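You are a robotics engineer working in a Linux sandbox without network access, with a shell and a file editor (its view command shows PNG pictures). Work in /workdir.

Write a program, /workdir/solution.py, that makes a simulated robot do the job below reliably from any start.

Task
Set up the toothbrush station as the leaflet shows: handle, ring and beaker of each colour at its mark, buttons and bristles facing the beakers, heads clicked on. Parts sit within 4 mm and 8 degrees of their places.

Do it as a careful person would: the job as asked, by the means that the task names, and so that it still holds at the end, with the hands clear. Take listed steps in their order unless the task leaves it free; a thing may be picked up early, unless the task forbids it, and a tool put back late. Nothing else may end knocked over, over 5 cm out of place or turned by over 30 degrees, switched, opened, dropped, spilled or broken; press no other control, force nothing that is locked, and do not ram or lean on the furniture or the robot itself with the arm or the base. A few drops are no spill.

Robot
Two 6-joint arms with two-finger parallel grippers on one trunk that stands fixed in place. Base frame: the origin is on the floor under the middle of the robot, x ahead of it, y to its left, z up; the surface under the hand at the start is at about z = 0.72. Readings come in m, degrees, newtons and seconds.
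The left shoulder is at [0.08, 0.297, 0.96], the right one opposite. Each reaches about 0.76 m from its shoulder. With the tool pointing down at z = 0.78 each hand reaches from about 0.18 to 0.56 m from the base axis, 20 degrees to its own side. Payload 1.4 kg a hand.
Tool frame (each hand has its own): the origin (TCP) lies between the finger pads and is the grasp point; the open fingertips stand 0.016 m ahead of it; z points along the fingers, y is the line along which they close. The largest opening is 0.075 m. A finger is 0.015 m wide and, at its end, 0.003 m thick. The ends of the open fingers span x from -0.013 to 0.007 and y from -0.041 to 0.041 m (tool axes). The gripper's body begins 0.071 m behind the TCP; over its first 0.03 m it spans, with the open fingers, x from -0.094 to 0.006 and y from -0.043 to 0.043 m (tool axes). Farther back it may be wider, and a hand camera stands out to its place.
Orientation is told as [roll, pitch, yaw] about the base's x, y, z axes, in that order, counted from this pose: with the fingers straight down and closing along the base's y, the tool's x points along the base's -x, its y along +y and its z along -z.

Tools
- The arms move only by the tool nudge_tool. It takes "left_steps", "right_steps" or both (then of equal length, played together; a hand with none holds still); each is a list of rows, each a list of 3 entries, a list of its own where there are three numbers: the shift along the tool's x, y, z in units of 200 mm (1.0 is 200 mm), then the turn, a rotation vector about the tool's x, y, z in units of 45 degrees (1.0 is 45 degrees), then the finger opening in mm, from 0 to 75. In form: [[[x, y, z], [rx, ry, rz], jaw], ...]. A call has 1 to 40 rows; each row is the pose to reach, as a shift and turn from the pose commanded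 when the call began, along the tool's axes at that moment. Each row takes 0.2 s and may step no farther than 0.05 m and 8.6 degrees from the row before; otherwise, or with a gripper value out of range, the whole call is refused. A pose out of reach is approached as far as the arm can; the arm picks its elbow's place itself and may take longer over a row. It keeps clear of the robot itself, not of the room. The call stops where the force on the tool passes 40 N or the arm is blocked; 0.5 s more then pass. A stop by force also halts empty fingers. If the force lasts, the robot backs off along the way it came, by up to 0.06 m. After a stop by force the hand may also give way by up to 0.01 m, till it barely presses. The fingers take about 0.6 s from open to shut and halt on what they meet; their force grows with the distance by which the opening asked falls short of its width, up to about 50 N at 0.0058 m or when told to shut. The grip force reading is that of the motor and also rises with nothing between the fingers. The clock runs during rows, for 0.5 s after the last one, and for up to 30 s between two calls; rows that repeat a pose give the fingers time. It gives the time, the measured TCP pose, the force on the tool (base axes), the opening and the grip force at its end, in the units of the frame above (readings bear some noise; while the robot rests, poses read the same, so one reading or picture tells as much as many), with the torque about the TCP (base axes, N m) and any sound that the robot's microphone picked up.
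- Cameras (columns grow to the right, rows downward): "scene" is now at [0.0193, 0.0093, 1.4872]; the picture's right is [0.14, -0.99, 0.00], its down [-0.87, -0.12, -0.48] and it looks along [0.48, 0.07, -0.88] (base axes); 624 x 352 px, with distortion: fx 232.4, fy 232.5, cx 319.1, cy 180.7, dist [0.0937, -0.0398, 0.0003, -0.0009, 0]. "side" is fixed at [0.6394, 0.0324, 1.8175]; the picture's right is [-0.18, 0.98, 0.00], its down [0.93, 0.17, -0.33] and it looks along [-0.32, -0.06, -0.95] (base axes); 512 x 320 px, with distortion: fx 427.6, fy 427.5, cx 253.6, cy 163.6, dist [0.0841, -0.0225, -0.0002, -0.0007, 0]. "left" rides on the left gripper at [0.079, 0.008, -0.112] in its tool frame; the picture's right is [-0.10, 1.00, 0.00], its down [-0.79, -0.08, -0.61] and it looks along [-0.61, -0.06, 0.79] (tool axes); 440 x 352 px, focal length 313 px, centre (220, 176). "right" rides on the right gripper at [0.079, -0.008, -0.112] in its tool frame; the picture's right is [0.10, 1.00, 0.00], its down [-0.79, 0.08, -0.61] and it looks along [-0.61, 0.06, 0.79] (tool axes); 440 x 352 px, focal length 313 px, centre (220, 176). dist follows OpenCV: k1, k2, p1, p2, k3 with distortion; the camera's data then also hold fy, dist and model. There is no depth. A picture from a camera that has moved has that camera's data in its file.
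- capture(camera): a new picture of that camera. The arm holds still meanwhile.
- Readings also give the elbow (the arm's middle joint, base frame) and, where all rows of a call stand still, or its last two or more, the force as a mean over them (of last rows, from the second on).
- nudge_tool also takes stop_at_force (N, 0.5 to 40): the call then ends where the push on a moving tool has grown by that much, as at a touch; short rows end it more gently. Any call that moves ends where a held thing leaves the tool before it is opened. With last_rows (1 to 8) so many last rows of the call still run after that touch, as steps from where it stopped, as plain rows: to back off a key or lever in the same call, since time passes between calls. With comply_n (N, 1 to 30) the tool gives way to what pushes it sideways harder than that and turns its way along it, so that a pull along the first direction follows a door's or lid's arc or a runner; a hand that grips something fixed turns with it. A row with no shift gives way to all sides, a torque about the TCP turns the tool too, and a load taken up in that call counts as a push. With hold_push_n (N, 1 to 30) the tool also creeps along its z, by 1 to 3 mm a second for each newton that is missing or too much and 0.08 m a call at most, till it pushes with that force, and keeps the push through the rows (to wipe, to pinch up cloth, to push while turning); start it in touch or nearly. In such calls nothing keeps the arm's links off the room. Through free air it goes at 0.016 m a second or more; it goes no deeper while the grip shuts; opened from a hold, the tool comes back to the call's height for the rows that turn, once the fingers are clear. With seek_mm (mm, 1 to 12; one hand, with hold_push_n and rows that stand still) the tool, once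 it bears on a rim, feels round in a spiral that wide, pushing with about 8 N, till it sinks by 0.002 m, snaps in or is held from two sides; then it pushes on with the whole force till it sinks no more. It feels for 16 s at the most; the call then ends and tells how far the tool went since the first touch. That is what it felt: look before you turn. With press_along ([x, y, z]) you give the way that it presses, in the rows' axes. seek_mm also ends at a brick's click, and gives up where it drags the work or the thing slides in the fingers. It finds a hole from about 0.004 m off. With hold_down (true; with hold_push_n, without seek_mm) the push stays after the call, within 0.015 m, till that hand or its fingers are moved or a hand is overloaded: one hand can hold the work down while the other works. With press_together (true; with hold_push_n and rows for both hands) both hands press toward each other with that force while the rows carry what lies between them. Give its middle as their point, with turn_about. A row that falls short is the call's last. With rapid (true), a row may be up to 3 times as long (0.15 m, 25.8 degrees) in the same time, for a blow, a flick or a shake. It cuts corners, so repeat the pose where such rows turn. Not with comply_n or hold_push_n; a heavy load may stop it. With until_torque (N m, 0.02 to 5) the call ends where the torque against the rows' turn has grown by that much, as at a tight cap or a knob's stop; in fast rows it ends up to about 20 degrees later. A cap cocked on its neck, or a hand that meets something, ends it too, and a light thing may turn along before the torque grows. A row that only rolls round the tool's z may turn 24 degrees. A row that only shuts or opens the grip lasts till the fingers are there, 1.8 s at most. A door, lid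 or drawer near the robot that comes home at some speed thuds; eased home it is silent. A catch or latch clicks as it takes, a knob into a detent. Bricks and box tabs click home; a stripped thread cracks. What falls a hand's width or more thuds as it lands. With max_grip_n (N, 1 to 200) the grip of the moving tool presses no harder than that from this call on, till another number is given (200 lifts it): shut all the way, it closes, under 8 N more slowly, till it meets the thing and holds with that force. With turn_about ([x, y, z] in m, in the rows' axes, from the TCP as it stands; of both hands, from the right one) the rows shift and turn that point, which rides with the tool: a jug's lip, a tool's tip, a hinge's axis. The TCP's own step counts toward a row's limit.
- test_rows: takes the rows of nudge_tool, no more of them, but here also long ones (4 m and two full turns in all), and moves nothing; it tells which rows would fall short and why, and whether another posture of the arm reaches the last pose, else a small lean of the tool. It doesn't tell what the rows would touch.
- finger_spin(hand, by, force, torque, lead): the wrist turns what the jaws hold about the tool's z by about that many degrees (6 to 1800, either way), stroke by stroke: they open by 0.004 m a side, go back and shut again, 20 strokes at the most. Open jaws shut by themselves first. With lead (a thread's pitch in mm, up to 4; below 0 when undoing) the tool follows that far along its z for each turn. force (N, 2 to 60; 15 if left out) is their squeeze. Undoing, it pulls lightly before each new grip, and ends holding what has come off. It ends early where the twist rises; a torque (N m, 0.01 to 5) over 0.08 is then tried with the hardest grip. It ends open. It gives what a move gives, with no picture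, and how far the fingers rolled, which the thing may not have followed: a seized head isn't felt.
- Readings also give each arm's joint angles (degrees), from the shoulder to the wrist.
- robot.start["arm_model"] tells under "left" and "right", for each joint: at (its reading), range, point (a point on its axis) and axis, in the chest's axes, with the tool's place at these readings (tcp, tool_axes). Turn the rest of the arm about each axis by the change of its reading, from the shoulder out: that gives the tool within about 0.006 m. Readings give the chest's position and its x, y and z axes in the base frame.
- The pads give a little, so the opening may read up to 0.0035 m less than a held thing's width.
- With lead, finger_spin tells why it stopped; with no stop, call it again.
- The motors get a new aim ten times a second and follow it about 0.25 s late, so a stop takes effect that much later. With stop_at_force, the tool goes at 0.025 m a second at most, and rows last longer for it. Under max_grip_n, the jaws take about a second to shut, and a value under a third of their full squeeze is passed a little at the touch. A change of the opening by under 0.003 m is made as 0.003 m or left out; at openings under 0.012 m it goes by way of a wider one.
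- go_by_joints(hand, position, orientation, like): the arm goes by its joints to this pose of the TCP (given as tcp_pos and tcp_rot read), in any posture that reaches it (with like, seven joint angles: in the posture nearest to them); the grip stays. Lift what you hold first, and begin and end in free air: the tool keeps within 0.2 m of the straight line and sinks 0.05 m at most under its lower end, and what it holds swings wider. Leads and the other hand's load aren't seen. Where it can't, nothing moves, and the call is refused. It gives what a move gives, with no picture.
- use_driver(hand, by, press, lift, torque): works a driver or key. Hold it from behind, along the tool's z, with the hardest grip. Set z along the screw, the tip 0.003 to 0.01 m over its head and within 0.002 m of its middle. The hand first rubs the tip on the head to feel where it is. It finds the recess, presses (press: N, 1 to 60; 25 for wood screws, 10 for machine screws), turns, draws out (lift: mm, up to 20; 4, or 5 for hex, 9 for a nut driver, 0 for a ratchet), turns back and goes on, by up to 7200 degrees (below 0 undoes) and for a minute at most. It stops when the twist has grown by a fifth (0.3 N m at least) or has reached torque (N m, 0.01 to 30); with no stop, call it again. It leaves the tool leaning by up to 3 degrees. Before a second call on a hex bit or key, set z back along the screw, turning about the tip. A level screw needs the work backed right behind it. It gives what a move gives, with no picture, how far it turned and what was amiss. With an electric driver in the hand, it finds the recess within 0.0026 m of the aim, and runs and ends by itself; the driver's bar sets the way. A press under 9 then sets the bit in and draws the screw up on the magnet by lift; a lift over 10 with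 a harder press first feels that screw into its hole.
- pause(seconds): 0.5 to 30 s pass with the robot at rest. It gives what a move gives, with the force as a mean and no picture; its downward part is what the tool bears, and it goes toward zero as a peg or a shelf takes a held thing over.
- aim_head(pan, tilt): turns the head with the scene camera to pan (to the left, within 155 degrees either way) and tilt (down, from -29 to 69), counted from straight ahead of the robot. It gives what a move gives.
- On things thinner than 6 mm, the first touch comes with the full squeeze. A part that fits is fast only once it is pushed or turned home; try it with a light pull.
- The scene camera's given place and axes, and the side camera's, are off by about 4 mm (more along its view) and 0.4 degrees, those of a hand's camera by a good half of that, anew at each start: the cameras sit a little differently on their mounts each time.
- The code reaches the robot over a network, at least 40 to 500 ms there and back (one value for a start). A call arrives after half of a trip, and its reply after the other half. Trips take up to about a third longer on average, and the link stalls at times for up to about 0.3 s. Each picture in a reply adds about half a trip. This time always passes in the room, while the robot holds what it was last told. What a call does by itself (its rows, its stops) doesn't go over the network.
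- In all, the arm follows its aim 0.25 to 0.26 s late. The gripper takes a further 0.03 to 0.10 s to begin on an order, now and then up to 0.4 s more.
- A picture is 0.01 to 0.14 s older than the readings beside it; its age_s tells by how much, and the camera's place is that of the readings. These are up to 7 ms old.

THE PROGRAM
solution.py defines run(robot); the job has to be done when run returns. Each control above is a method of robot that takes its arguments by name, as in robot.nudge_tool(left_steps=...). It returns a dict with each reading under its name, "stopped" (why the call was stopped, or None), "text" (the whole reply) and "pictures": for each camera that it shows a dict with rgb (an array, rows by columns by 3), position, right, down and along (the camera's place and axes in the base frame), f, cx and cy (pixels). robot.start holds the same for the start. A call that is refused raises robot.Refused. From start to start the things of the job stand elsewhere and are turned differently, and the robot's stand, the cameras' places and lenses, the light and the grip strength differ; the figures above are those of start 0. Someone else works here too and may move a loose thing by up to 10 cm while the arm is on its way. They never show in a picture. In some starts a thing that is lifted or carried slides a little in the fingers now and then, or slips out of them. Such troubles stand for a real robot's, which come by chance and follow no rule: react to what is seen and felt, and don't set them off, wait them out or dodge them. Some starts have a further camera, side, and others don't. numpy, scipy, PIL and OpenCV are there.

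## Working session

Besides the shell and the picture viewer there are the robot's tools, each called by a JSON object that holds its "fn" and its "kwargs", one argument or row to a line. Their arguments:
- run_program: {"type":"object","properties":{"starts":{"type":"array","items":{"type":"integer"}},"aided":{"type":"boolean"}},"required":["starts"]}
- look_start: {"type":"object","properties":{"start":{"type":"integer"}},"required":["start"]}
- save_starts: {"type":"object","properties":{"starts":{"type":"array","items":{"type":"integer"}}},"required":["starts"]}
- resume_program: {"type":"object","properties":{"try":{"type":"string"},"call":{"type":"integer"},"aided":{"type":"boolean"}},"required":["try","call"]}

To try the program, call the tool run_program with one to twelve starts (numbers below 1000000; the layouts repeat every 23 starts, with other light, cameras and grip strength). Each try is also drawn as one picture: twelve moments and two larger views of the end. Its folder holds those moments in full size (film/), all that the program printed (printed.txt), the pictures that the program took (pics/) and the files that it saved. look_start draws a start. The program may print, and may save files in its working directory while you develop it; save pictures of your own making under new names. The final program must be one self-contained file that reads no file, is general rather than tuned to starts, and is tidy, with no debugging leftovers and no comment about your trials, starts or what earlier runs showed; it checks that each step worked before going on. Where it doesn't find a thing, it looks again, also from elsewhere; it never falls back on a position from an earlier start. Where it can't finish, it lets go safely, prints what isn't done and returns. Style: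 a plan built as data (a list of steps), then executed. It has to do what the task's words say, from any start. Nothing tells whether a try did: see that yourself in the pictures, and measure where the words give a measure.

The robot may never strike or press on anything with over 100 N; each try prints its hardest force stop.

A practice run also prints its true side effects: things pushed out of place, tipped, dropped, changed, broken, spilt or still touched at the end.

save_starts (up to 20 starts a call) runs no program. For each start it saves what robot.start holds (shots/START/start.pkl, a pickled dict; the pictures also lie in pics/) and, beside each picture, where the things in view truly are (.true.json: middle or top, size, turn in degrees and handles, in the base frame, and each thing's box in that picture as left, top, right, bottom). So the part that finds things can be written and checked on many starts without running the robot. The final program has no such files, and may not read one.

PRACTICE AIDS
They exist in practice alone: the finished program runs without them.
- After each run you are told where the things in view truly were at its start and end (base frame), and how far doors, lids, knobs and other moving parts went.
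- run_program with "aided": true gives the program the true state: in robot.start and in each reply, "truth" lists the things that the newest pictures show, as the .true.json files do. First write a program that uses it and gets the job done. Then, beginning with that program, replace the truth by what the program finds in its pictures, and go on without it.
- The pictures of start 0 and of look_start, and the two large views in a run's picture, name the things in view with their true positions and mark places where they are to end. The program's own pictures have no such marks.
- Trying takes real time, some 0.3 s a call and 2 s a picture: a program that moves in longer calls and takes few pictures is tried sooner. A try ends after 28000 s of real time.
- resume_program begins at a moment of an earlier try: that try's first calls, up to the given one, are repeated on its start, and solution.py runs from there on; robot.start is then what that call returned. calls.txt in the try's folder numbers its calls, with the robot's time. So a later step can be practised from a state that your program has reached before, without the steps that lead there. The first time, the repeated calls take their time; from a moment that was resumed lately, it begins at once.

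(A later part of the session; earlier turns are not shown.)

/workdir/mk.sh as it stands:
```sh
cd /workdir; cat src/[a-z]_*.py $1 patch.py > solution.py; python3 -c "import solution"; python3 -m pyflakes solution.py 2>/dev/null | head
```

```bash
cd /workdir && for s in 19 203 226 249 15 17 201; do sed -n '/^variant/p;/^tray/,$p' runs/032_start$s/say.txt | grep "variant\|pull\|out\|back\|!\|STOP\|miss" | cut -c1-130 | head -7; done
```

```text
variant 19 0
   miss [-1.   1.2 -0.7] width 18.2 18.2
   pull [-0.9 -0.9  3.3] rise [-0.7 -0.9  4. ] w 18.2
   out 11 [-0.3  0.5 35.3 -1.  -4.3  1. ] [ 0.9 -1.1  2. ] 17.2 [-0.11, -0.16, -0.77]
   #51 STOPPED stopped in row 25 (left hand): the held thing left the tool; the commanded pose is now the measured one
! the green ring slipped out of the fingers
variant 203 1
   miss [-0.1  0.2 -0.4] width 18.2 18.2
   pull [-1.3 -0.4  4.2] rise [-0.7 -1.1  3.2] w 18.2
   out 11 [ 0.5  0.6 36.1 -2.3 -1.6  0.5] [ 1.4 -0.6  2. ] 17.5 [0.0, 0.02, -0.55]
   back [ 0.6 -1.   2.3  5.3  4.8  2.8] [-2.6  0.1  3. ] 17.2
   #48 STOPPED stopped in row 6 (left hand): the held thing left the tool; the commanded pose is now the measured one
! the green ring slipped out of the fingers
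variant 226 2
   miss [-0.7  0.3 -0.5] width 18.0 18.2
   pull [-2.2 -1.2  4.6] rise [-0.2 -0.9  3. ] w 18.0
   out 7 [-0.4  0.4 22.9 -0.5 -1.5  0.9] [-2.3 -2.8  2.9] 16.7 [0.0, 0.0, -0.13]
   back [ 0.2 -0.8  2.2  4.   4.2  2.9] [-2.  -1.1  3. ] 17.7
   out 7 [  0.6   0.5 -22.5  -0.    3.3   1.8] [-1.6  0.1  2.4] 16.7 [0.07, 0.0, 0.23]
   back [ 0.6  0.2 -2.6  0.7  2.1  1.3] [-2.6 -4.3  2.9] 17.7
variant 249 3
   miss [-0.9  1.1  1.7] width 18.0 18.2
   pull [-1.2 -0.7  4. ] rise [-0.4 -1.   3.4] w 18.0
   out 11 [-0.3  1.3 33.2 -2.  -6.9  0.8] [-0.3 -1.7 -0.2] 16.8 [0.02, 0.01, -1.1]
! the green ring slipped out of the fingers
variant 15 0
   miss [-0.8  0.5 -0.5] width 25.1 25.3
   pull [-6.1  0.6  2.9] rise [-0.9 -0.3  0.7] w 25.1
   out 2 [ 0.8  0.7  1.6 -1.7 -0.6  0.5] [-4.  -1.1  1.5] 24.6 [0.09, -0.14, -0.41]
   back [ 0.1  0.5  0.5 -1.2 -0.5  0.9] [-3.9  1.5  1.6] 24.6
   out 2 [-1.2  0.6 -1.8 -1.2 -0.7  1. ] [-4.2  1.7  1.4] 24.6 [-0.05, 0.12, 0.46]
   back [-0.2  0.4 -0.8 -1.  -1.8  0.9] [-2.8 -0.3  1.8] 24.6
variant 17 2
   miss [ 0.  -0.7  0.2] width 24.9 25.3
   pull [-5.9  0.3  3.3] rise [ 0.  -0.1  0.4] w 24.9
   out 3 [ 1.4  0.9  5.3 -3.6  0.4  0.5] [ 0.9 -1.5  0.8] 24.6 [0.03, 0.05, -0.56]
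   back [-0.3  0.4  1.7 -1.7  1.6  0.9] [-2.3  1.1  1.5] 24.6
   out 2 [-1.2  0.3 -1.  -0.9  1.   0.9] [-3.4  1.7  1.8] 24.6 [-0.11, 0.03, 0.52]
   back [-0.1  0.4  0.  -1.6 -0.6  0.9] [-1.9  0.4  1.6] 24.6
variant 201 1
! the sand timer is no longer where it was
```

```bash
cd /workdir && sh mk.sh && wc -l src/*.py solution.py && ls runs | tail -20 && cat src/i_plan.py
```

```text
   172 src/a_geometry.py
   187 src/b_shapes.py
   162 src/c_belief.py
   329 src/d_vision.py
   308 src/e_arm.py
   278 src/f_cell.py
   481 src/g_work.py
   137 src/h_base.py
   142 src/i_plan.py
  2270 solution.py
  4466 total
028_start115
028_start116
028_start117
028_start118
028_start121
028_start125
028_start127
028_start129
028_start130
028_start132
028_start134
028_start137
032_start15
032_start17
032_start19
032_start201
032_start203
032_start222
032_start226
032_start249


# ---------------------------------------------------------------------------- the job

ATTEMPTS = 7
STAGES = dict(handle='handles', ring='rings', head='heads', dispenser='extras', timer='extras', beaker='beakers')
TRAY_SPOTS = ((500, 310), (350, 310), (600, 310), (400, 420), (400, 220), (520, 430), (520, 200),
              (290, 400), (290, 230))

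Step = collections.namedtuple('Step', 'stage title action subjects')


def find_base(cell):
    """Finds the base with the head's camera, and measures it with the free hands' cameras."""
    for pan in (0, 20, -20):
        view = cell.overview(pan)
        rough, seen = cell.base.pose, []
        for arm in cell.arms:
            if cell.base.known and not arm.held:
                seen.append(cell.measure_base(arm, (0, 45)))
                arm.park()
        cell.base.known = any(seen)
        if cell.base.known:
            view.camera.local = frame((cell.base.pose - rough)[:3, 3]) @ view.camera.local
            cell.chart(view)
            return
    raise Trouble('the base is not to be seen')


def tray_spots(cell, arm):
    return [(x, cell.base.pose[1, 3] + arm.side * y) for x, y in TRAY_SPOTS]


def find_parts(cell):
    """Looks over the trays on both sides of the base for all parts."""
    for hand, arm in enumerate(cell.arms):
        parts = cell.waiting(arm)
        cell.search(arm, parts, tray_spots(cell, arm))
        if all(part.known for part in parts if part.kind in ('handle', 'dispenser')):
            cell.measure_tray(hand)
        arm.park()


def find_again(cell, arm, part, place):
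    """Looks for a part round the place where it was last seen, then all over its tray."""
    spots = [place[:2] + offset for offset in ((0, 0), (-70, 0), (70, 0))]
    arm.other.park()
    return cell.search(arm, [part], spots + tray_spots(cell, arm))


def take_stock(cell, arm):
    """Looks over the parts that wait for a hand, and finds those that have been moved meanwhile."""
    parts = [part for part in cell.waiting(arm) if part.known]
    places = np.array([part.pose[:3, 3] for part in parts])
    if not parts or not cell.view_from_above(arm, (places.min(0) + places.max(0)) / 2 + 30 * UP):
        return
    cell.look(arm, cell.trays[cell.arms.index(arm)])
    view = cell.view
    gone = {part: part.pose for part in parts if cell.is_gone(view, part)}
    for part in gone:
        say('   gone', part.name, part.pose[:3, 3])
        part.known = False
    view.bodies, view.maps = cell.bodies(), {}
    for part in [part for part in gone if not cell.detect(view, part)]:
        if not find_again(cell, arm, part, gone[part][:3, 3]):
            part.restart(None, gone[part], STANDING)
            part.known = True


def set_up_base(cell):
    if not cell.base.known:
        find_base(cell)
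    if not any(part.placed for part in cell.parts):
        arrange_base(cell)


def install(cell, part):
    """Brings a part to its seat, from whatever state an earlier attempt has left."""
    arm = cell.arms[KINDS[part.kind].hand]
    below = {'ring': 'handle', 'head': 'ring'}.get(part.kind)
    if below and not cell.part(below, part.colour).placed:
        raise Trouble(f'its {below} is not in place')
    if not cell.base.known:
        set_up_base(cell)
    if arm.held is not part:
        if not part.known and not find_again(cell, arm, part, part.pose[:3, 3]):
            raise Trouble(f'the {part.name} is not to be seen')
        take_stock(cell, arm)
        pick(cell, arm, part)
    place(cell, arm, part)


def put_back(arm):
    """Sets the held part down where it was taken from."""
    part, grasp = arm.held, arm.grasp
    arm.other.park()
    arm.retire(shift(z=40) @ grasp.origin)
    arm.settle(shift(z=30) @ grasp.origin)
    arm.creep(arm.command_for(grasp.origin), pace=2)
    let_go(arm, part, grasp.opening)


def clear_hands(cell):
    for arm in cell.arms:
        arm.park()


def make_plan(cell):
    """The leaflet's steps: base, handles, rings, heads, dispensers and timer, beakers."""
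    return [Step('search', 'find the base', find_base, ()),
            Step('survey', 'find the parts', find_parts, ()),
            Step('base', 'turn the base to the front', set_up_base, ()),
            *(Step(STAGES[part.kind], f'set in the {part.name}', install, (part,)) for part in cell.parts),
            Step('end', 'clear the hands', clear_hands, ())]


def carry_out(cell, steps):
    """Does the steps of one stage. A step that fails is tried again, each time a little differently;
    if its part can't be taken, the others go first, since they may be in its way.
    """
    queue = collections.deque((step, 0) for step in steps)
    while queue:
        step, cell.attempt = queue.popleft()
        say('==', step.title, cell.attempt, f'{cell.time:.0f}s')
        try:
            step.action(cell, *step.subjects)
        except (Trouble, cell.robot.Refused) as trouble:
            say('!', step.title, str(trouble), f'#{cell.robot.n}')
            loaded = [arm for arm in cell.arms if arm.held]
            if cell.attempt + 1 < ATTEMPTS:
                queue.insert(len(queue) if cell.attempt == 2 and not loaded else 0, (step, cell.attempt + 1))
                continue
            print(f'Not done: {step.title} ({trouble})')
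            for arm in loaded:
                with contextlib.suppress(Trouble, cell.robot.Refused):
                    put_back(arm)


def run(robot):
    cell = Cell(robot)
    for _, steps in itertools.groupby(make_plan(cell), lambda step: step.stage):
        carry_out(cell, steps)
```

```bash
cd /workdir && cat src/g_work.py
```

```text
# ---------------------------------------------------------------------------- picking

APPROACH, LETTING_GO, RING_FEELING_JAW = 45., 4.5, 13.
TOUCH_GIVE = .5
ROCKING, ROCKING_TORQUE = dict(ring=12, timer=30), 150


def holder_of(cell, part):
    """The body that takes a part, and the part's place on it."""
    if part.kind in ('ring', 'head'):
        return cell.part('handle', part.colour), shift(z=SHOULDER_Z if part.kind == 'ring' else COLLAR_TOP)
    return cell.base, shift(MARK_X[part.colour], RECESS_Y if part.kind == 'beaker' else POCKET_Y, SEAT_Z)


def seat_of(cell, part):
    holder, local = holder_of(cell, part)
    return holder.pose @ local


def backed_off(poses, distance):
    """Tool poses drawn back along the fingers."""
    return poses @ shift(z=-distance)


class Grasp:
    """A hand's pose on a part, and the turn about its axis with which the part is set in."""

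    def __init__(self, part, height, tilt, yaw):
        grip = KINDS[part.kind].grip
        self.local = hand_pose((0, 0, height), yaw, tilt) @ shift(-grip.pad[0], 0, -grip.pad[1])
        self.height, self.tilt, self.yaw, self.twist = height, tilt, yaw, 0.
        self.width, self.opening, self.origin = grip.width, min(grip.width + grip.opening, OPEN), None


def best_of(arm, paths, jaws, ignore, bonus, room, least=1., in_sight=None):
    """Of paths (rows of tool poses), the index and the merit of the roomiest one within reach.

    The points in_sight should show to the hand's camera where the path begins.
    """
    slack = arm.slack(paths).min(1)
    hope = np.minimum(slack / 2, 12) + bonus
    best = None, -np.inf
    for k in np.argsort(-hope):
        if slack[k] > 3 and hope[k] > best[1]:
            gap = arm.clearance(paths[k], jaws, ignore, floor_height=-np.inf).min()
            merit = hope[k] - 3 * max(0, room - gap) - .5 * max(0, 2.3 * room - gap)
            if in_sight is not None and gap > least:
                merit -= 10 * ramp(arm.hidden(paths[k][0], in_sight, ignore), .15, .6)
            if gap > least and merit > best[1]:
                best = k, merit
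    return best


def plan_grasp(cell, arm, part):
    """The grasp that leaves the most room both where the part stands and at its seat, or None."""
    kind, seat, start = KINDS[part.kind], seat_of(cell, part), upright(part.pose)
    holder, width = holder_of(cell, part)[0], kind.grip.width
    yaws = {'handle': np.array([90.]), 'head': np.arange(50., 131, 10)}.get(
        part.kind, np.arange(0., 360, 10) - heading(start))
    groups = [[k] for k in range(len(yaws))] if part.has_front else [list(range(len(yaws)))]
    ignore = (part, holder, cell.part('ring', part.colour)) if holder is not cell.base else (part,)
    whims, best = 3 * cell.whim(len(yaws)), (None, -np.inf)
    showing = carry(start, part.shape.cloud[part.shape.cloud[:, 2] > part.sunk])
    showing = showing[::len(showing) // 40 + 1]
    for rank, (height, tilt) in enumerate(itertools.product(kind.grip.heights, kind.grip.tilts)):
        if 12 - rank * .7 < best[1]:
            break
        grasps = [Grasp(part, height, tilt, yaw) for yaw in yaws]
        tools, opening = np.array([grasp.local for grasp in grasps]), grasps[0].opening
        taking = start @ np.stack([backed_off(tools, APPROACH), backed_off(tools, 8), tools, tools, tools,
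                                   shift(z=30) @ tools], 1)
        jaws = np.array([opening, opening, opening, (opening + width) / 2, width, width])
        setting = seat @ np.stack([tools, backed_off(tools, 25), backed_off(tools, APPROACH),
                                   shift(z=kind.rims[0] + 8) @ tools], 1)
        in_hand = carry(inverse(tools[0]), part.shape.cloud)
        if min(solid.distance(in_hand).min() for solid in arm.palm.shape.solids) < 4:
            continue
        for group in groups:
            take, first = best_of(arm, taking[group], jaws, (part,), whims[group], kind.grip.room,
                                  in_sight=showing)
            put, second = best_of(arm, setting[group], width + LETTING_GO, ignore,
                                  -abs(wrap(yaws[group] - 90)) / 40, 6, -1.5)
            if take is not None and put is not None and min(first, second) - rank * .7 > best[1]:
                grasp = grasps[group[take]]
                grasp.twist = yaws[group[put]] - grasp.yaw
                best = grasp, min(first, second) - rank * .7
    return best[0]


def pose_on(part, local):
    """A function that gives a hand's pose on a standing part, as the part's estimate improves."""
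    facing = heading(part.pose)

    def goal():
        pose = upright(part.pose) if part.kind == 'ring' else part.pose
        return (pose if part.has_front else pose @ turn(facing - heading(pose))) @ local
    return goal


def come_near(cell, arm, part, goal, jaw):
    """Brings the hand in front of its goal on a part, and makes sure that the part is there."""
    place, tray = part.pose[:3, 3], cell.trays[:part.kind in ('ring', 'head')]
    arm.travel(backed_off(goal(), APPROACH), jaw)
    if not cell.look(arm, *tray, part)[part] or np.linalg.norm(part.pose[:3, 3] - place) > 12:
        part.known = False
        raise Trouble(f'the {part.name} is no longer where it was')


def withdraw(arm, reason):
    """Draws the open hand back from a part that it cannot take."""
    arm.move(backed_off(arm.pose, APPROACH), pace=8)
    raise Trouble(reason)


def feel_height(arm, part, start, level, depths):
    """Lowers the fingertips onto a surface at level over the part's foot, which tells its height."""
    def tips():
        corners = np.concatenate([carry(finger.pose, finger.shape.corners) for finger in arm.fingers])
        return corners[:, 2].min() - part.pose[2, 3] - level + TOUCH_GIVE

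    arm.settle(start)
    above = arm.pose
    for depth in tips() + np.array(depths):
        arm.creep(arm.command_for(shift(z=-depth) @ above))
        say('   felt', round(tips(), 1), 'lag', round(arm.pose[2, 3] - above[2, 3] + depth, 1))
        if arm.pose[2, 3] > above[2, 3] - depth + 2.5:
            part.assume(arm.tool, shift(z=tips()) @ part.pose, sigmas(np.inf, np.inf, np.inf, .5))
            break
    arm.creep(arm.command_for(above), pace=3)


def come_close(cell, arm, part, goal, jaw):
    """Brings the hand from near its goal onto it. Small parts are hard to range, and so are felt."""
    if part.kind == 'ring':
        arm.move(shift(z=20) @ goal(), pace=8, jaw=RING_FEELING_JAW)
        feel_height(arm, part, shift(z=13) @ goal(), RING_HEIGHT, (4.5,))
        arm.set_jaw(max(jaw, 30))
        cell.look(arm, part)
        arm.set_jaw(jaw)
    else:
        arm.settle(backed_off(goal(), 22))
    if part.kind == 'head':
        feel_height(arm, part, shift(z=2) @ goal(), 0, (4, 9))
    with arm.other.imagined(arm.other.rest):
        gap = arm.clearance(goal()[None], jaw, (part,), floor_height=-np.inf)[0]
    if gap < -.5:
        withdraw(arm, f'there is too little room at the {part.name}')
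    if part.kind == 'ring':
        arm.reach(lambda: shift(z=10) @ goal(), .8)
        arm.creep(arm.command_for(goal()), pace=2.5)
        if arm.off(goal()) > 2.5:
            arm.creep(arm.command_for(shift(z=-2.5) @ goal()))
        return
    arm.settle(goal())
    before = goal()
    cell.look(arm, part)
    if np.linalg.norm((goal() - before)[:3, 3]) > 6:
        part.known = False
        withdraw(arm, f'the {part.name} is not between the fingers')
    if arm.off(goal()) > 1.2:
        arm.reach(goal, 1.2)


def draw_out(cell, arm, ring):
    """Draws a ring that is hemmed in to a free spot, with a corner of the shut fingers in its hole."""
    place, cloud = ring.pose[:3, 3], cell.cloud((ring,))
    cloud = np.r_[cloud[abs(cloud[:, 2] - place[2] - RING_HEIGHT) < RING_HEIGHT - 2, :2], cell.brink]
    ways = turn(np.arange(0, 360, 15))[:, :3, 0] * 14
    way = ways[np.argmax(sum(cdist((place + ways * share)[:, :2], cloud).min(1) for share in (.5, 1)))]
    yaws, tilts = grid(np.arange(0, 360, 10), (32, 22, 14)).T
    tools = hand_pose((0, 0, RING_HEIGHT - 3), yaws, tilts) @ frame(-FINGERTIP)
    paths = upright(ring.pose) @ np.stack([backed_off(tools, APPROACH), shift(z=2) @ tools], 1)
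    paths = np.concatenate([paths, frame(way) @ paths], 1)
    best = best_of(arm, paths, 0., (ring,), tilts / 5 + 3 * cell.whim(len(paths)), 3)[0]
    if best is None:
        raise Trouble(f'there is no clear way to the {ring.name}')
    say('   draw out', yaws[best] + heading(ring.pose), tilts[best], way)
    goal = pose_on(ring, shift(z=2) @ tools[best])
    come_near(cell, arm, ring, goal, 30.)
    come_close(cell, arm, ring, goal, 0.)
    start = shift(z=-3) @ arm.pose
    arm.creep(arm.command_for(start))
    for force in (1, 3, 6):
        arm.creep(arm.pressing(frame(way) @ start, force * unit(way), FINGERTIP))
        say('   drawn', (arm.pose - start)[:3, 3], arm.force)
        if (arm.pose - start)[:3, 3] @ unit(way) > 10:
            break
    arm.creep(arm.command_for(arm.pose), pace=4)
    ring.restart(None, frame(way) @ upright(ring.pose), STANDING)
    arm.move(shift(z=12) @ arm.pose, backed_off(shift(z=12) @ arm.pose, APPROACH), pace=6)
    arm.set_jaw(OPEN)
    ring.known = bool(cell.look(arm, ring)[ring])
    if not ring.known:
        raise Trouble(f'the {ring.name} did not come along')


def take_hold(cell, arm, part, grasp):
    """Shuts the fingers on a part."""
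    goal = pose_on(part, grasp.local)
    come_near(cell, arm, part, goal, grasp.opening)
    come_close(cell, arm, part, goal, grasp.opening)
    miss = between(goal(), arm.pose)
    if np.linalg.norm((arm.pose - goal())[:3, 3] / (3, 3, 5)) < 1:
        arm.set_jaw(0, max_grip_n=KINDS[part.kind].grip.squeeze)
    say('   miss', miss[3:], 'width', round(arm.width, 1), grasp.width)
    if abs(arm.width - grasp.width) > 4:
        arm.set_jaw(grasp.opening)
        part.known = False
        withdraw(arm, f'the fingers missed the {part.name}')
    in_hand = inverse(grasp.local @ motion(miss * [0, 1, 0, 1, 0, 1]))
    sight = np.r_[0, 0, 0, unit(carry(inverse(in_hand), arm.mount[None, :3, 3])[0])]
    part.restart(arm.tool, in_hand, spread(np.array([.5 * DEG, 1.5 * DEG, .5 * DEG, .8, .2, .8]), inverse(in_hand))
                 + spread(sigmas(0, 1.5, 0, 0)) + 1.5 * np.outer(sight, sight))
    arm.held, arm.grasp, grasp.origin, part.placed = part, grasp, arm.pose, False


def let_go(arm, part, jaw):
    """Opens the fingers round a part that stands on the table or a tray, and draws them back."""
    arm.held = None
    arm.set_jaw(jaw)
    part.attach(None)
    arm.move(backed_off(arm.pose, APPROACH), pace=8)


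def rock_loose(arm, part, tray):
    """Lifts a part a little; if it is jammed at the tray's lip, it is rocked till it comes free."""
    start, foot = arm.pose, frame(part.pose[:3, 3])
    side = unit(start[:3, 1] * [1, 1, 0])
    axes = np.cross(UP, np.outer((1, -1), side * np.sign(side @ (foot - tray.pose)[:3, 3])))
    angles, hand = np.arange(0, ROCKING[part.kind] + 1, 3), inverse(foot) @ start
    for stroke in range(8):
        arm.creep(arm.command_for(shift(z=7 + (stroke > 0)) @ start))
        say('   pull', arm.pull(), 'rise', (arm.pose - start)[:3, 3], 'w', arm.width)
        if arm.pull()[2] < 1.8:
            return
        arm.set_jaw(0, max_grip_n=200)
        paths = [foot @ shift(z=1 + 13 * np.sin(angles * DEG) * (part.kind == 'timer')) @ turn(angles, axis) @ hand
                 for axis in axes[:1 + (part.kind == 'timer')]]
        counts = [np.argmin(np.r_[np.minimum(arm.slack(path), arm.clearance(path, arm.width, (tray,), None, -np.inf)), 0] > 1)
                  for path in paths]
        best = np.argmax(counts)
        path = paths[best][:max(counts[best], 1)]
        say('   rock', counts)
        out, back = ([arm.pressing(pose, 1.5 * UP, part.local[:3, 3], way * ROCKING_TORQUE * axes[best])
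                      for pose in path[::way]] for way in (1, -1))
        arm.creep(*out, pace=8)
        say('   out', between(foot, arm.pose @ inverse(hand)) / ([DEG] * 3 + [1] * 3), arm.pull(), arm.width)
        arm.creep(*back, pace=8)
        say('   back', between(foot, arm.pose @ inverse(hand)) / ([DEG] * 3 + [1] * 3), arm.pull(), arm.width)
    arm.creep(arm.command_for(start))
    raise Trouble(f'the {part.name} is stuck in the tray')


def pick(cell, arm, part):
    """Takes a part from where it stands."""
    if np.linalg.norm(arm.other.pose[:2, 3] - part.pose[:2, 3]) < 260:
        arm.other.park()
    with arm.other.imagined(arm.other.rest):
        kind, grasp = KINDS[part.kind], plan_grasp(cell, arm, part)
    if part.kind == 'ring' and (grasp is None or cell.attempt == 4):
        arm.other.park()
        draw_out(cell, arm, part)
        grasp = plan_grasp(cell, arm, part)
    if grasp is None:
        raise Trouble(f'there is no clear grasp of the {part.name}')
    say('   grasp', grasp.height, grasp.tilt, grasp.yaw, grasp.twist)
    take_hold(cell, arm, part, grasp)
    tray = cell.trays[kind.hand]
    to_lip = max(abs(inverse(tray.pose) @ part.pose)[:2, 3] - TRAY_HALF)
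    if tray.known and abs(to_lip) < 35 and part.kind in ROCKING:
        try:
            rock_loose(arm, part, tray)
        except Trouble:
            let_go(arm, part, grasp.opening)
            raise
    arm.move(shift(z=36 if kind.racked else 30) @ arm.pose, pace=6)
    say('   lifted lag', round(arm.lag, 1))
    cell.look(arm, part)


# ---------------------------------------------------------------------------- placing

LATTICE = np.array([(1.3 * (i + j % 2 / 2), 1.15 * j) for i in range(-3, 4) for j in range(-4, 5)])
FEELING_OFFSETS = LATTICE[np.argsort(np.linalg.norm((LATTICE - [.01, .1]) / [1, 1.5], axis=1))][:21]
SNAP_FORCES = (16, 21, 26)
SNAP_COURSE = np.r_[np.linspace(.2, 1, 16), np.ones(6), np.linspace(.9, .05, 10)]


def is_astray(cell, part):
    """If a part that was felt to go home is seen farther from its seat than a picture can err."""
    offset = inverse(seat_of(cell, part)) @ part.pose
    return (np.linalg.norm(offset[:3, 3]) > 8 or lean(offset) > 8 or part.kind == 'beaker' and offset[2, 3] > 4
            or part.has_front and abs(heading(offset)) > 15)


def watch(cell, carrier, goal, point, subjects, anew=False):
    """Sets the other hand's camera where it sees a point from the side, with the carrier at goal.

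    With anew it is to look from another way than it does now. Gives the arm that is to watch:
    the carrier itself if the other finds no place.
    """
    observer = carrier.other
    facing, now = heading(goal @ FINGERS_DOWN), unit(point - observer.camera.pose[:3, 3])

    def cost(bearing, far, elevation):
        parallax = np.degrees(np.arccos(np.clip(sight_line(bearing, elevation) @ now, -1, 1)))
        return (abs(abs(wrap(bearing - facing)) - 70) / 20 + far / 60 + abs(elevation - 28) / 25
                + 5 * anew * ramp(parallax, 32, 0))

    with carrier.imagined(goal):
        poses = observer.vantages(point + grid((-8, 8), (-8, 8), (2, 14)), (190, 220, 250, 280, 310, 350, 400),
                                  (12, 20, 28, 36, 45), cost, subjects)
    if observer.visit(poses):
        return observer
    observer.park()
    return carrier


class Placing:
    """Sets the held part into its seat, watched by the other hand."""

    def __init__(self, cell, arm):
        self.cell, self.arm, self.part, self.observer = cell, arm, arm.held, arm
        self.kind, self.holder = KINDS[self.part.kind], holder_of(cell, self.part)[0]
        self.facing = heading(seat_of(cell, self.part) @ turn(arm.grasp.twist) @ arm.grasp.local
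                              @ FINGERS_DOWN)
        self.low_side, self.clear = unit(np.array(self.kind.lean, float)), self.kind.rims[0]

    @property
    def rise(self):
        """Where the part's foot is, seen from its seat."""
        return (inverse(seat_of(self.cell, self.part)) @ self.part.pose)[:3, 3]

    def goal(self, height, offset=(0, 0), leaning=0.):
        """The hand's pose with the part so high over its seat."""
        pose, hand = seat_of(self.cell, self.part) @ shift(*offset, height), inverse(self.part.local)
        spin = 0 if self.part.has_front else self.facing - heading(pose @ hand @ FINGERS_DOWN)
        return pose @ turn(leaning, np.cross(UP, (*self.kind.lean, 0))) @ turn(spin) @ hand

    def command(self, height, offset=(0, 0), leaning=0., down=0., aside=0.):
        """The command for that pose, with the foot pressing down and toward its low side."""
        force = seat_of(self.cell, self.part)[:3, :3] @ np.r_[aside * self.low_side, -down]
        return self.arm.pressing(self.goal(height, offset, leaning), force, self.part.local[:3, 3])

    def look(self, arm):
        """Measures the part and its holder; the carrier's fingers tell where a hidden part is."""
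        fingers = self.arm.fingers if arm is not self.arm and self.holder is not self.cell.base else ()
        return self.cell.look(arm, *self.cell.station(), *fingers, self.part)

    def standoff(self):
        """A pose from which the carrier sees past the part to its seat."""
        poses = np.array([frame(-back * turn(self.facing)[:3, 0] + up * UP) @ self.goal(self.clear + 8)
                          for back in (50, 35, 20, 0) for up in (6, 25)])
        gaps = self.arm.clearance(poses, self.arm.width, load=(self.part.shape, self.part.local))
        return poses[np.argmax(np.minimum(np.minimum(gaps, 2 * self.arm.slack(poses)), 10))]

    def present(self, anew):
        """Sends the other hand to watch, and holds the part before its seat; gives what was seen."""
        cell, arm = self.cell, self.arm
        self.observer = watch(cell, arm, self.goal(self.clear + 8),
                              carry(seat_of(cell, self.part), self.clear * UP[None])[0],
                              (self.part, self.holder), anew)
        seen = self.look(self.observer)
        station = [seen[body] for body in cell.station()]
        if False in station and not any(station) and not anew:
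            cell.base.known = False
            raise Trouble('the base is no longer where it was')
        arm.travel(self.standoff())
        return seen, self.look(arm), self.look(self.observer)

    def approach(self):
        """Brings the part over its seat, and has both measured from two sides."""
        arm, witnesses = self.arm, self.cell.station() if self.holder is self.cell.base else [self.holder]
        looks = self.present(False)
        if self.part.kind in ('dispenser', 'timer') or self.cell.attempt:
            looks += self.present(True)
        arm.move(self.goal(self.clear + 11), pace=8)
        arm.settle(self.goal(self.clear + 6))
        looks += (self.look(arm),)
        if not any(seen[body] for seen in looks for body in witnesses):
            raise Trouble(f'the {self.holder.name} is not to be seen')

    def peck(self, rim, offset):
        """Tries to pass a rim at an offset, with the lower edge of the foot first if it is tipped."""
        arm, low_side = self.arm, self.low_side
        if low_side.any():
            behind = offset - 2.2 * low_side
            arm.creep(self.command(rim - 1, behind, 1), self.command(rim - 1.5, behind, 1, down=.7),
                      self.command(rim - 2, offset + low_side, 1, down=1, aside=1.8),
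                      self.command(rim - 4, offset + low_side, .2, down=1.3, aside=.8), pace=2)
        else:
            arm.creep(self.command(rim - 8, offset))
        say('   peck', offset, '->', self.rise, arm.force)
        return self.rise[2] < rim - 3

    def enter(self, rim, offsets):
        """Feels for the way past a rim. The first touch on the rim tells how high the part truly is."""
        arm, part = self.arm, self.part
        for count, offset in enumerate(offsets):
            above = rim + 3 + 1.5 * self.low_side.any(), offset - 2.2 * self.low_side, 1
            arm.settle(self.goal(*above))
            if count % 7 == 0:
                self.look(self.observer)
            if np.linalg.norm(self.rise[:2] - above[1]) > .5:
                arm.reach(lambda: self.goal(*above), .8)
            say('   above', self.rise, 'rot', between(seat_of(self.cell, part), part.pose)[:3] / DEG)
            if self.peck(rim, offset):
                return
            if count == 0 and self.holder is not self.cell.base and abs(self.rise[2] - rim) < 4:
                before = self.rise
                part.assume(self.holder, shift(z=rim - .5 - self.rise[2]) @ part.pose,
                            sigmas(np.inf, np.inf, np.inf, .6))
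                say('   touch', self.rise - before)
            arm.creep(self.command(rim + 3, offset, 1), pace=3)
        raise Trouble(f'the {part.name} does not go in')

    def lower(self):
        """Lowers the part till it bears on its seat."""
        self.arm.creep(self.command(-2), pace=2)
        for force in (2, 4, 7):
            self.arm.creep(self.command(-1, down=force), pace=4)
            say('   push', force, self.rise, between(seat_of(self.cell, self.part), self.part.pose)[:3] / DEG, self.arm.force)
            if self.rise[2] < 2:
                break
        home = abs(self.rise[2] + 1) < 3.5
        self.arm.creep(self.command(max(self.rise[2], 0) - 1), pace=5)
        if not home:
            raise Trouble(f'the {self.part.name} does not go home')

    def snap_on(self):
        """Presses a head onto its shaft; tells if it snapped. Once on, it is not pulled back."""
        self.arm.creep(self.command(2))
        say('   down', self.rise, self.arm.force)
        if self.rise[2] < 6.5:
            raise Trouble(f'the {self.part.name} went past the shaft')
        snaps = self.cell.snaps
        for force in SNAP_FORCES:
            self.arm.dither([self.command(0, down=share * force) for share in SNAP_COURSE])
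            say('   press', force, self.rise, self.arm.force)
            if self.cell.snaps > snaps:
                return True
        return self.rise[2] < 2

    def release(self):
        """Lets go, and tells if a picture then shows the part out of its place."""
        arm, part = self.arm, self.part
        arm.held, part.placed = None, True
        arm.set_jaw(arm.grasp.width + LETTING_GO + 2.5 * (part.kind != 'timer'))
        part.attach(self.holder)
        part.loosen(spread(sigmas(1, 1, .6, 1.5)))
        arm.move(backed_off(arm.pose, APPROACH), pace=6)
        seen = self.look(self.observer)[part] or self.look(arm)[part]
        say('   left', self.rise, 'rot', between(seat_of(self.cell, part), part.pose)[:3] / DEG)
        astray = seen and is_astray(self.cell, part)
        if self.holder is self.cell.base and not astray:
            part.assume(self.holder, seat_of(self.cell, part) @ turn(0 if part.has_front else heading(part.local)),
                        sigmas(1, 1, 1.2 if part.kind == 'beaker' else .4, .5))
        return astray


def place(cell, arm, part):
    placing = Placing(cell, arm)
    placing.approach()
    try:
        for rim in placing.kind.rims:
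            roomy = rim > placing.kind.rims[-1] or part.kind == 'beaker'
            placing.enter(rim, FEELING_OFFSETS[:9] * 2.3 if roomy else FEELING_OFFSETS)
        snapped = placing.snap_on() if part.kind == 'head' else placing.lower()
    except Trouble:
        if arm.held:
            arm.move(placing.goal(placing.clear + 15), pace=4)
        raise
    astray = placing.release()
    if part.kind == 'head' and not snapped:
        print(f'Not done: the {part.name} did not snap on')
    elif astray and placing.holder is cell.base:
        part.attach(None)
        part.placed = False
        raise Trouble(f'the {part.name} does not sit in its place')
```

```bash
cd /workdir && cat src/e_arm.py
```

```text
# ---------------------------------------------------------------------------- arms

OPEN = 75.
JOINT_FRICTION = np.array([.2, .3, -.28, .18, .24, .22]) * DEG
JOINT_STIFFNESS = np.array([80e3, 80e3, 80e3, 10e3, 10e3, 10e3])
DITHER = (2.5, -2.2, 1.9, -1.6, 1.3, -1., .7, -.4, 0., 0.)
LINK_RADIUS, HAND_GAP = 42., 58.
CLUTTER_TOP = TABLE + 25
CAMERA_DIP = 52.4


class Trouble(Exception):
    """Something did not go as planned."""


def line(start, end, pace):
    """Poses after start up to end, pace mm apart at the most."""
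    way = between(start, end)
    count = int(max(np.linalg.norm(way[3:]) / pace, np.linalg.norm(way[:3]) / (pace * .2 * DEG))) + 1
    return list(start @ motion(np.outer(np.arange(1, count + 1) / count, way)))


def sight_line(bearing, elevation):
    """The way that a camera looks, from its bearing and its elevation over what it looks at."""
    return (turn(bearing) @ turn(elevation, (0, 1, 0)))[..., :3, 0]


def link_points(side, tool):
    """Points along the upper arm, the forearm and the wrist."""
    joints = solve_arm(side, tool)[1]
    shares = np.linspace(0, 1, 7)[:, None]
    return np.concatenate([joints[..., k:k + 1, :] * (1 - shares) + joints[..., k + 1:k + 2, :] * shares
                           for k in (1, 2, 3)], -2)


class Arm:
    """One arm with its gripper and camera. Poses given to it are true poses in the room."""

    def __init__(self, cell, name):
        self.cell, self.name, self.side = cell, name, 1 if name == 'left' else -1
        self.mount, start = camera_mount(self.side), cell.robot.start
        self.bias = np.zeros(3)
        self.command = self.reading_in(start)
        self.tool = Tool(cell.belief, self.side, self.command)
        self.camera = Body(cell.belief, self.tool, self.mount, sigmas(.25, .25, 1.4, 3.))
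        self.fingers = [Fixture(cell.belief, self.tool, np.eye(4), finger_shape(side), 'finger')
                        for side in (1, -1)]
        self.palm = Fixture(cell.belief, self.tool, np.eye(4), palm_shape(self.side), 'palm')
        self.white, self.balanced = WHITE, False
        self.rest = hand_pose((330, 400 * self.side, 1030), 10 * self.side, 25)
        self.jaw, self.held, self.grasp = OPEN, None, None
        self.take(start)

    @property
    def pose(self):
        return self.tool.pose

    @property
    def other(self):
        return self.cell.arms[self.cell.arms[0] is self]

    @property
    def lag(self):
        """How far the hand trails its command."""
        return np.linalg.norm(between(self.tool.reading, self.command)[3:])

    def reading_in(self, reply):
        axes = Rotation.from_euler('xyz', reply[f'{self.name}_tcp_rot'], degrees=True).as_matrix()
        return frame(np.array(reply[f'{self.name}_tcp_pos']) * 1000 + self.bias, axes) @ FINGERS_DOWN

    def take(self, reply):
        self.tool.read(self.reading_in(reply))
        self.width = reply[f'{self.name}_width'] * 1000
        self.force = np.array(reply[f'{self.name}_contact_force'])
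        for finger, side in zip(self.fingers, (1, -1)):
            finger.local = shift(0, side * self.width / 2)

    def capture(self):
        picture = self.cell.robot.capture(camera=self.name)['pictures'][self.name]
        reading = picture_pose(picture) @ inverse(self.mount)
        self.bias += .3 * np.clip(reading[:3, 3] - self.tool.reading[:3, 3], -1, 1)
        self.tool.read(reading)
        return View(picture, self.camera, self.white, self.cell.bodies())

    # -- moving

    def follow(self, commands, jaw=None, **options):
        """Runs through commanded poses, one row each; gives the reply of the last call."""
        self.jaw = self.jaw if jaw is None else float(np.clip(jaw, 0, OPEN))
        for first in range(0, len(commands), 40):
            ways = [between(self.command, pose) for pose in commands[first:first + 40]]
            rows = [[(way[3:] / 200).tolist(), (way[:3] / DEG / 45).tolist(), self.jaw] for way in ways]
            reply = self.cell.call('nudge_tool', **{f'{self.name}_steps': rows}, **options)
            self.command = commands[first + len(rows) - 1]
            if reply['stopped'] or 'out of reach' in reply['text'] and self.lag > 4:
                self.command = self.tool.reading
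                break
        if self.held and self.width < self.grasp.width - 6:
            part, self.held = self.held, None
            part.attach(None)
            part.known = False
            raise Trouble(f'the {part.name} slipped out of the fingers')
        return reply

    def command_for(self, pose):
        return self.tool.reading_for(pose)

    def move(self, *poses, pace=10., jaw=None, **options):
        """Goes along straight lines through the poses, coming to rest at each."""
        commands = [self.command]
        for pose in poses:
            legs = line(commands[-1], self.command_for(pose), pace)
            ease = line(([commands[-1]] + legs)[-2], legs[-1], pace / 2.5)
            commands += legs[:-1] + ease + [legs[-1]]
        return self.follow(commands[1:], jaw, **options)

    def bent(self, command, angles):
        """The command with the joints turned on by these angles."""
        _, points, axes = solve_arm(self.side, command)
        for joint in (frame(points, rotation(axes * angles[:, None])) @ frame(-points))[::-1]:
            command = joint @ command
        return command

    def pressing(self, pose, force, point, torque=(0, 0, 0)):
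        """The command for pressing with a force at a point of the tool: the soft joints give."""
        command = self.command_for(pose)
        _, points, axes = solve_arm(self.side, command)
        torques = dot(np.cross(carry(command, np.array([point], float)) - points, force) + torque, axes)
        return self.bent(command, torques / JOINT_STIFFNESS)

    def pull(self):
        """The force with which the hand pulls, from how far its joints have given."""
        _, points, axes = solve_arm(self.side, self.tool.reading)
        given = np.c_[axes, np.cross(points - self.tool.reading[:3, 3], axes)]
        way = np.kron(np.eye(2), self.tool.reading[:3, :3]) @ between(self.tool.reading, self.command)
        return np.linalg.solve(given.T @ (given / JOINT_STIFFNESS[:, None]), way)[3:]

    def dither(self, commands, fade=DITHER[-5:]):
        """Runs through commands with a shake that keeps the joints free, and fades at the end."""
        sizes = [1.2 * (-1) ** k for k in range(len(commands))] + list(fade)
        shaken = [self.bent(command, size * JOINT_FRICTION)
                  for command, size in zip(commands + commands[-1:] * len(fade), sizes)]
        if 'the other arm' in self.follow(shaken)['text']:
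            self.other.park()
            self.follow(line(self.command, shaken[0], 5) + shaken)

    def creep(self, *stops, pace=1.5):
        """Goes slowly through commanded poses."""
        stops = (self.command, *stops)
        self.dither([pose for start, end in zip(stops, stops[1:]) for pose in line(start, end, pace)])

    def settle(self, pose):
        """Comes to rest at a nearby pose in free air; later rows make up for what it misses by."""
        self.dither(line(self.command, self.command_for(pose), 8), DITHER)
        trailing = between(self.command, self.tool.reading)
        self.command = self.command @ motion(trailing * np.clip(self.lag / 2, .5, .9))

    def reach(self, goal, within):
        """Settles at the pose that the function goal gives, again if it is missed by more than within."""
        for _ in range(3):
            self.settle(goal())
            if self.off(goal()) < within:
                break

    def off(self, pose):
        """How far the hand is from a pose."""
        return np.linalg.norm(between(self.pose, pose)[3:])

    def set_jaw(self, jaw, **options):
        self.follow([self.command], jaw, **options)

    # -- keeping clear

    @contextlib.contextmanager
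    def imagined(self, pose):
        """Lets the other arm plan as if this hand were at pose."""
        self.tool.pose, before = pose, self.tool.pose
        try:
            yield
        finally:
            self.tool.pose = before

    def outline(self):
        """Points all over the gripper, in the tool's axes."""
        return np.concatenate([carry(body.local, body.shape.cloud[::12]) for body in (self.palm, *self.fingers)])

    def clearance(self, poses, jaw, ignore=(), load=None, floor_height=CLUTTER_TOP):
        """For each pose, the gap between the hand (with a load: shape, pose in the hand) and the room."""
        shapes = [(self.palm.shape, np.eye(4))] + [(finger.shape, shift(0, side * jaw / 2))
                                                   for finger, side in zip(self.fingers, (1, -1))]
        shapes += [load] if load else []
        cloud = self.cell.cloud((self.palm, *self.fingers, self.held, *ignore))
        links, other_links = link_points(self.side, poses), link_points(-self.side, self.other.pose)
        hand, other_hand = carry(poses, self.outline()), carry(self.other.pose, self.other.outline())
        gaps = np.minimum.reduce([
            cdist(own.reshape(-1, 3), others).reshape(len(poses), -1).min(1) - margin
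            for own, others, margin in ((links, other_links, 2 * LINK_RADIUS + 15), (hand, other_hand, HAND_GAP),
                                        (links, other_hand, LINK_RADIUS + 15), (hand, other_links, LINK_RADIUS + 15))])
        gaps = np.minimum(gaps, 60.)
        readings = self.tool.reading_for(poses)
        for shape, local in shapes:
            corners, as_read = (carry(these @ local, shape.corners) for these in (poses, readings))
            floor = CLUTTER_TOP if shape is self.palm.shape else floor_height
            gaps = np.minimum.reduce([gaps, corners[..., 2].min(1) - floor,
                                      *(3 * solid.distance(np.concatenate([corners, as_read], 1)).min(1)
                                        for solid in self.cell.trunk)])
            for k, back in enumerate(inverse(poses @ local)):
                points = carry(back, cloud)
                points = points[((points > shape.low - gaps[k]) & (points < shape.high + gaps[k])).all(1)]
                gaps[k] = min(gaps[k], *(solid.distance(points).min(initial=np.inf) for solid in shape.solids))
        return gaps

    def slack(self, poses):
        return joint_slack(self.side, self.tool.reading_for(poses))

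    def route(self, goal, jaw):
        """The poses to pass on the clearest way to the goal, and by how much it lacks room."""
        start, load = self.pose, (self.held.shape, self.held.local) if self.held else None
        end_gaps = self.clearance(np.array([start, goal]), jaw, load=load)
        inward = unit((2 * SHOULDER * [1, self.side, 0] - goal[:3, 3] - start[:3, 3]) * [1, 1, 0])
        best = None, np.inf
        for height, pull in itertools.product((0, 850, 890, 930, 970, 1010, 1060),
                                              (0, 60 * inward, (60, 0, 0), (-50, 0, 0))):
            raised = [frame(pull + UP * max(0, height - pose[2, 3])) @ pose for pose in (start, goal)]
            stops = [pose for pose, end in zip(raised, (start, goal)) if not np.allclose(pose, end)]
            stops.append(goal)
            poses = np.array([pose for a, b in zip([start] + stops, stops) for pose in line(a, b, 16)])
            if self.slack(poses)[1:].min(initial=9) < min(0, self.slack(start)):
                continue
            wanted = np.minimum.reduce([
                np.minimum(gap + .2 * np.linalg.norm(poses[:, :3, 3] - end[:3, 3], axis=1) - 3, 25)
                for gap, end in zip(end_gaps, (start, goal))])
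            lack = (wanted - self.clearance(poses, jaw, load=load)).max()
            if lack < best[1]:
                best = stops, lack
            if lack <= 0:
                break
        return best

    def travel(self, goal, jaw=None):
        """Goes to a pose in free air, around everything that is known."""
        widest = self.width if self.held else max(self.width, self.jaw if jaw is None else jaw)
        stops, lack = self.route(goal, widest)
        if lack > 8:
            self.other.park()
            stops, lack = self.route(goal, widest)
        if lack > 15:
            raise Trouble(f'the {self.name} hand has no clear way')
        self.move(*stops, pace=22 if self.held else 32, jaw=jaw)
        if 7 < self.off(goal) < 30:
            self.settle(goal)
        if self.off(goal) > 20:
            self.command = self.tool.reading
            self.other.park()
            raise Trouble(f'the {self.name} hand fell short of its goal')

    def retire(self, goal):
        """Goes to a pose high up by the clearest way that there is."""
        if self.off(goal) > 30:
            self.move(*(self.route(goal, self.width)[0] or [goal]), pace=22 if self.held else 32)

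    def park(self):
        self.retire(frame(self.rest[:3, 3], self.pose[:3, :3]) if self.held else self.rest)

    def hidden(self, pose, points, subjects):
        """The share of the points that things other than the subjects hide, with the hand at pose."""
        eye, own = (pose @ self.mount)[:3, 3], (self.palm, *self.fingers, *subjects)
        room = {body: body.pose for body in self.cell.bodies() if body not in own}
        return np.mean(first_hits(eye, unit(points - eye), room)[2] < np.linalg.norm(points - eye, axis=1))

    def vantages(self, points, distances, elevations, cost, subjects=()):
        """A few different hand poses from which the camera has the points in sight, the cheapest first.

        cost takes the camera's bearings, distances and elevations. The points come to lie off the
        camera's axis, clear of the fingers; the subjects may hide them.
        """
        bearing, distance, elevation, skew = grid(np.arange(-128, 129, 8), distances, elevations,
                                                  (0, -18, 18)).T
        sight = sight_line(bearing, elevation)
        eyes = points.mean(0) - distance[:, None] * sight
        poses = hand_pose((0, 0, 0), bearing, CAMERA_DIP - elevation + 10)
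        poses = poses @ turn(skew, self.mount[:3, 1])
        poses[:, :3, 3] = eyes - poses[:, :3, :3] @ self.mount[:3, 3]
        slack = self.slack(poses)
        apart = cdist(poses[:, :3, 3], carry(self.other.pose, self.other.outline())).min(1)
        costs = cost(bearing, distance, elevation) + ramp(slack, 20, 0) + abs(skew) / 25
        costs += self.cell.whim(len(costs))
        usable = np.nonzero((slack > 5) & (apart > HAND_GAP))[0]
        links, found = link_points(-self.side, self.other.pose), []
        for k in usable[np.argsort(costs[usable])]:
            if any(np.linalg.norm(eyes[k] - eyes[other]) < 60 for other in found):
                continue
            ray = eyes[k] + np.outer(np.linspace(0, distance[k], 12), sight[k])
            if (self.hidden(poses[k], points, subjects) < .3 and cdist(ray, links).min() > LINK_RADIUS
                    and self.clearance(poses[k:k + 1], self.width)[0] > 20):
                found.append(k)
                if len(found) == 3:
                    break
        say('   vantage', *(f'[{bearing[k]:.0f} {distance[k]:.0f} {elevation[k]:.0f} {skew[k]:.0f}]' for k in found))
        return poses[found]

    def visit(self, poses):
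        """Goes, with open fingers, to the first of the poses that it can get to; tells if there was one."""
        for pose in poses:
            with contextlib.suppress(Trouble):
                self.travel(pose, OPEN)
                return True
        return False
```

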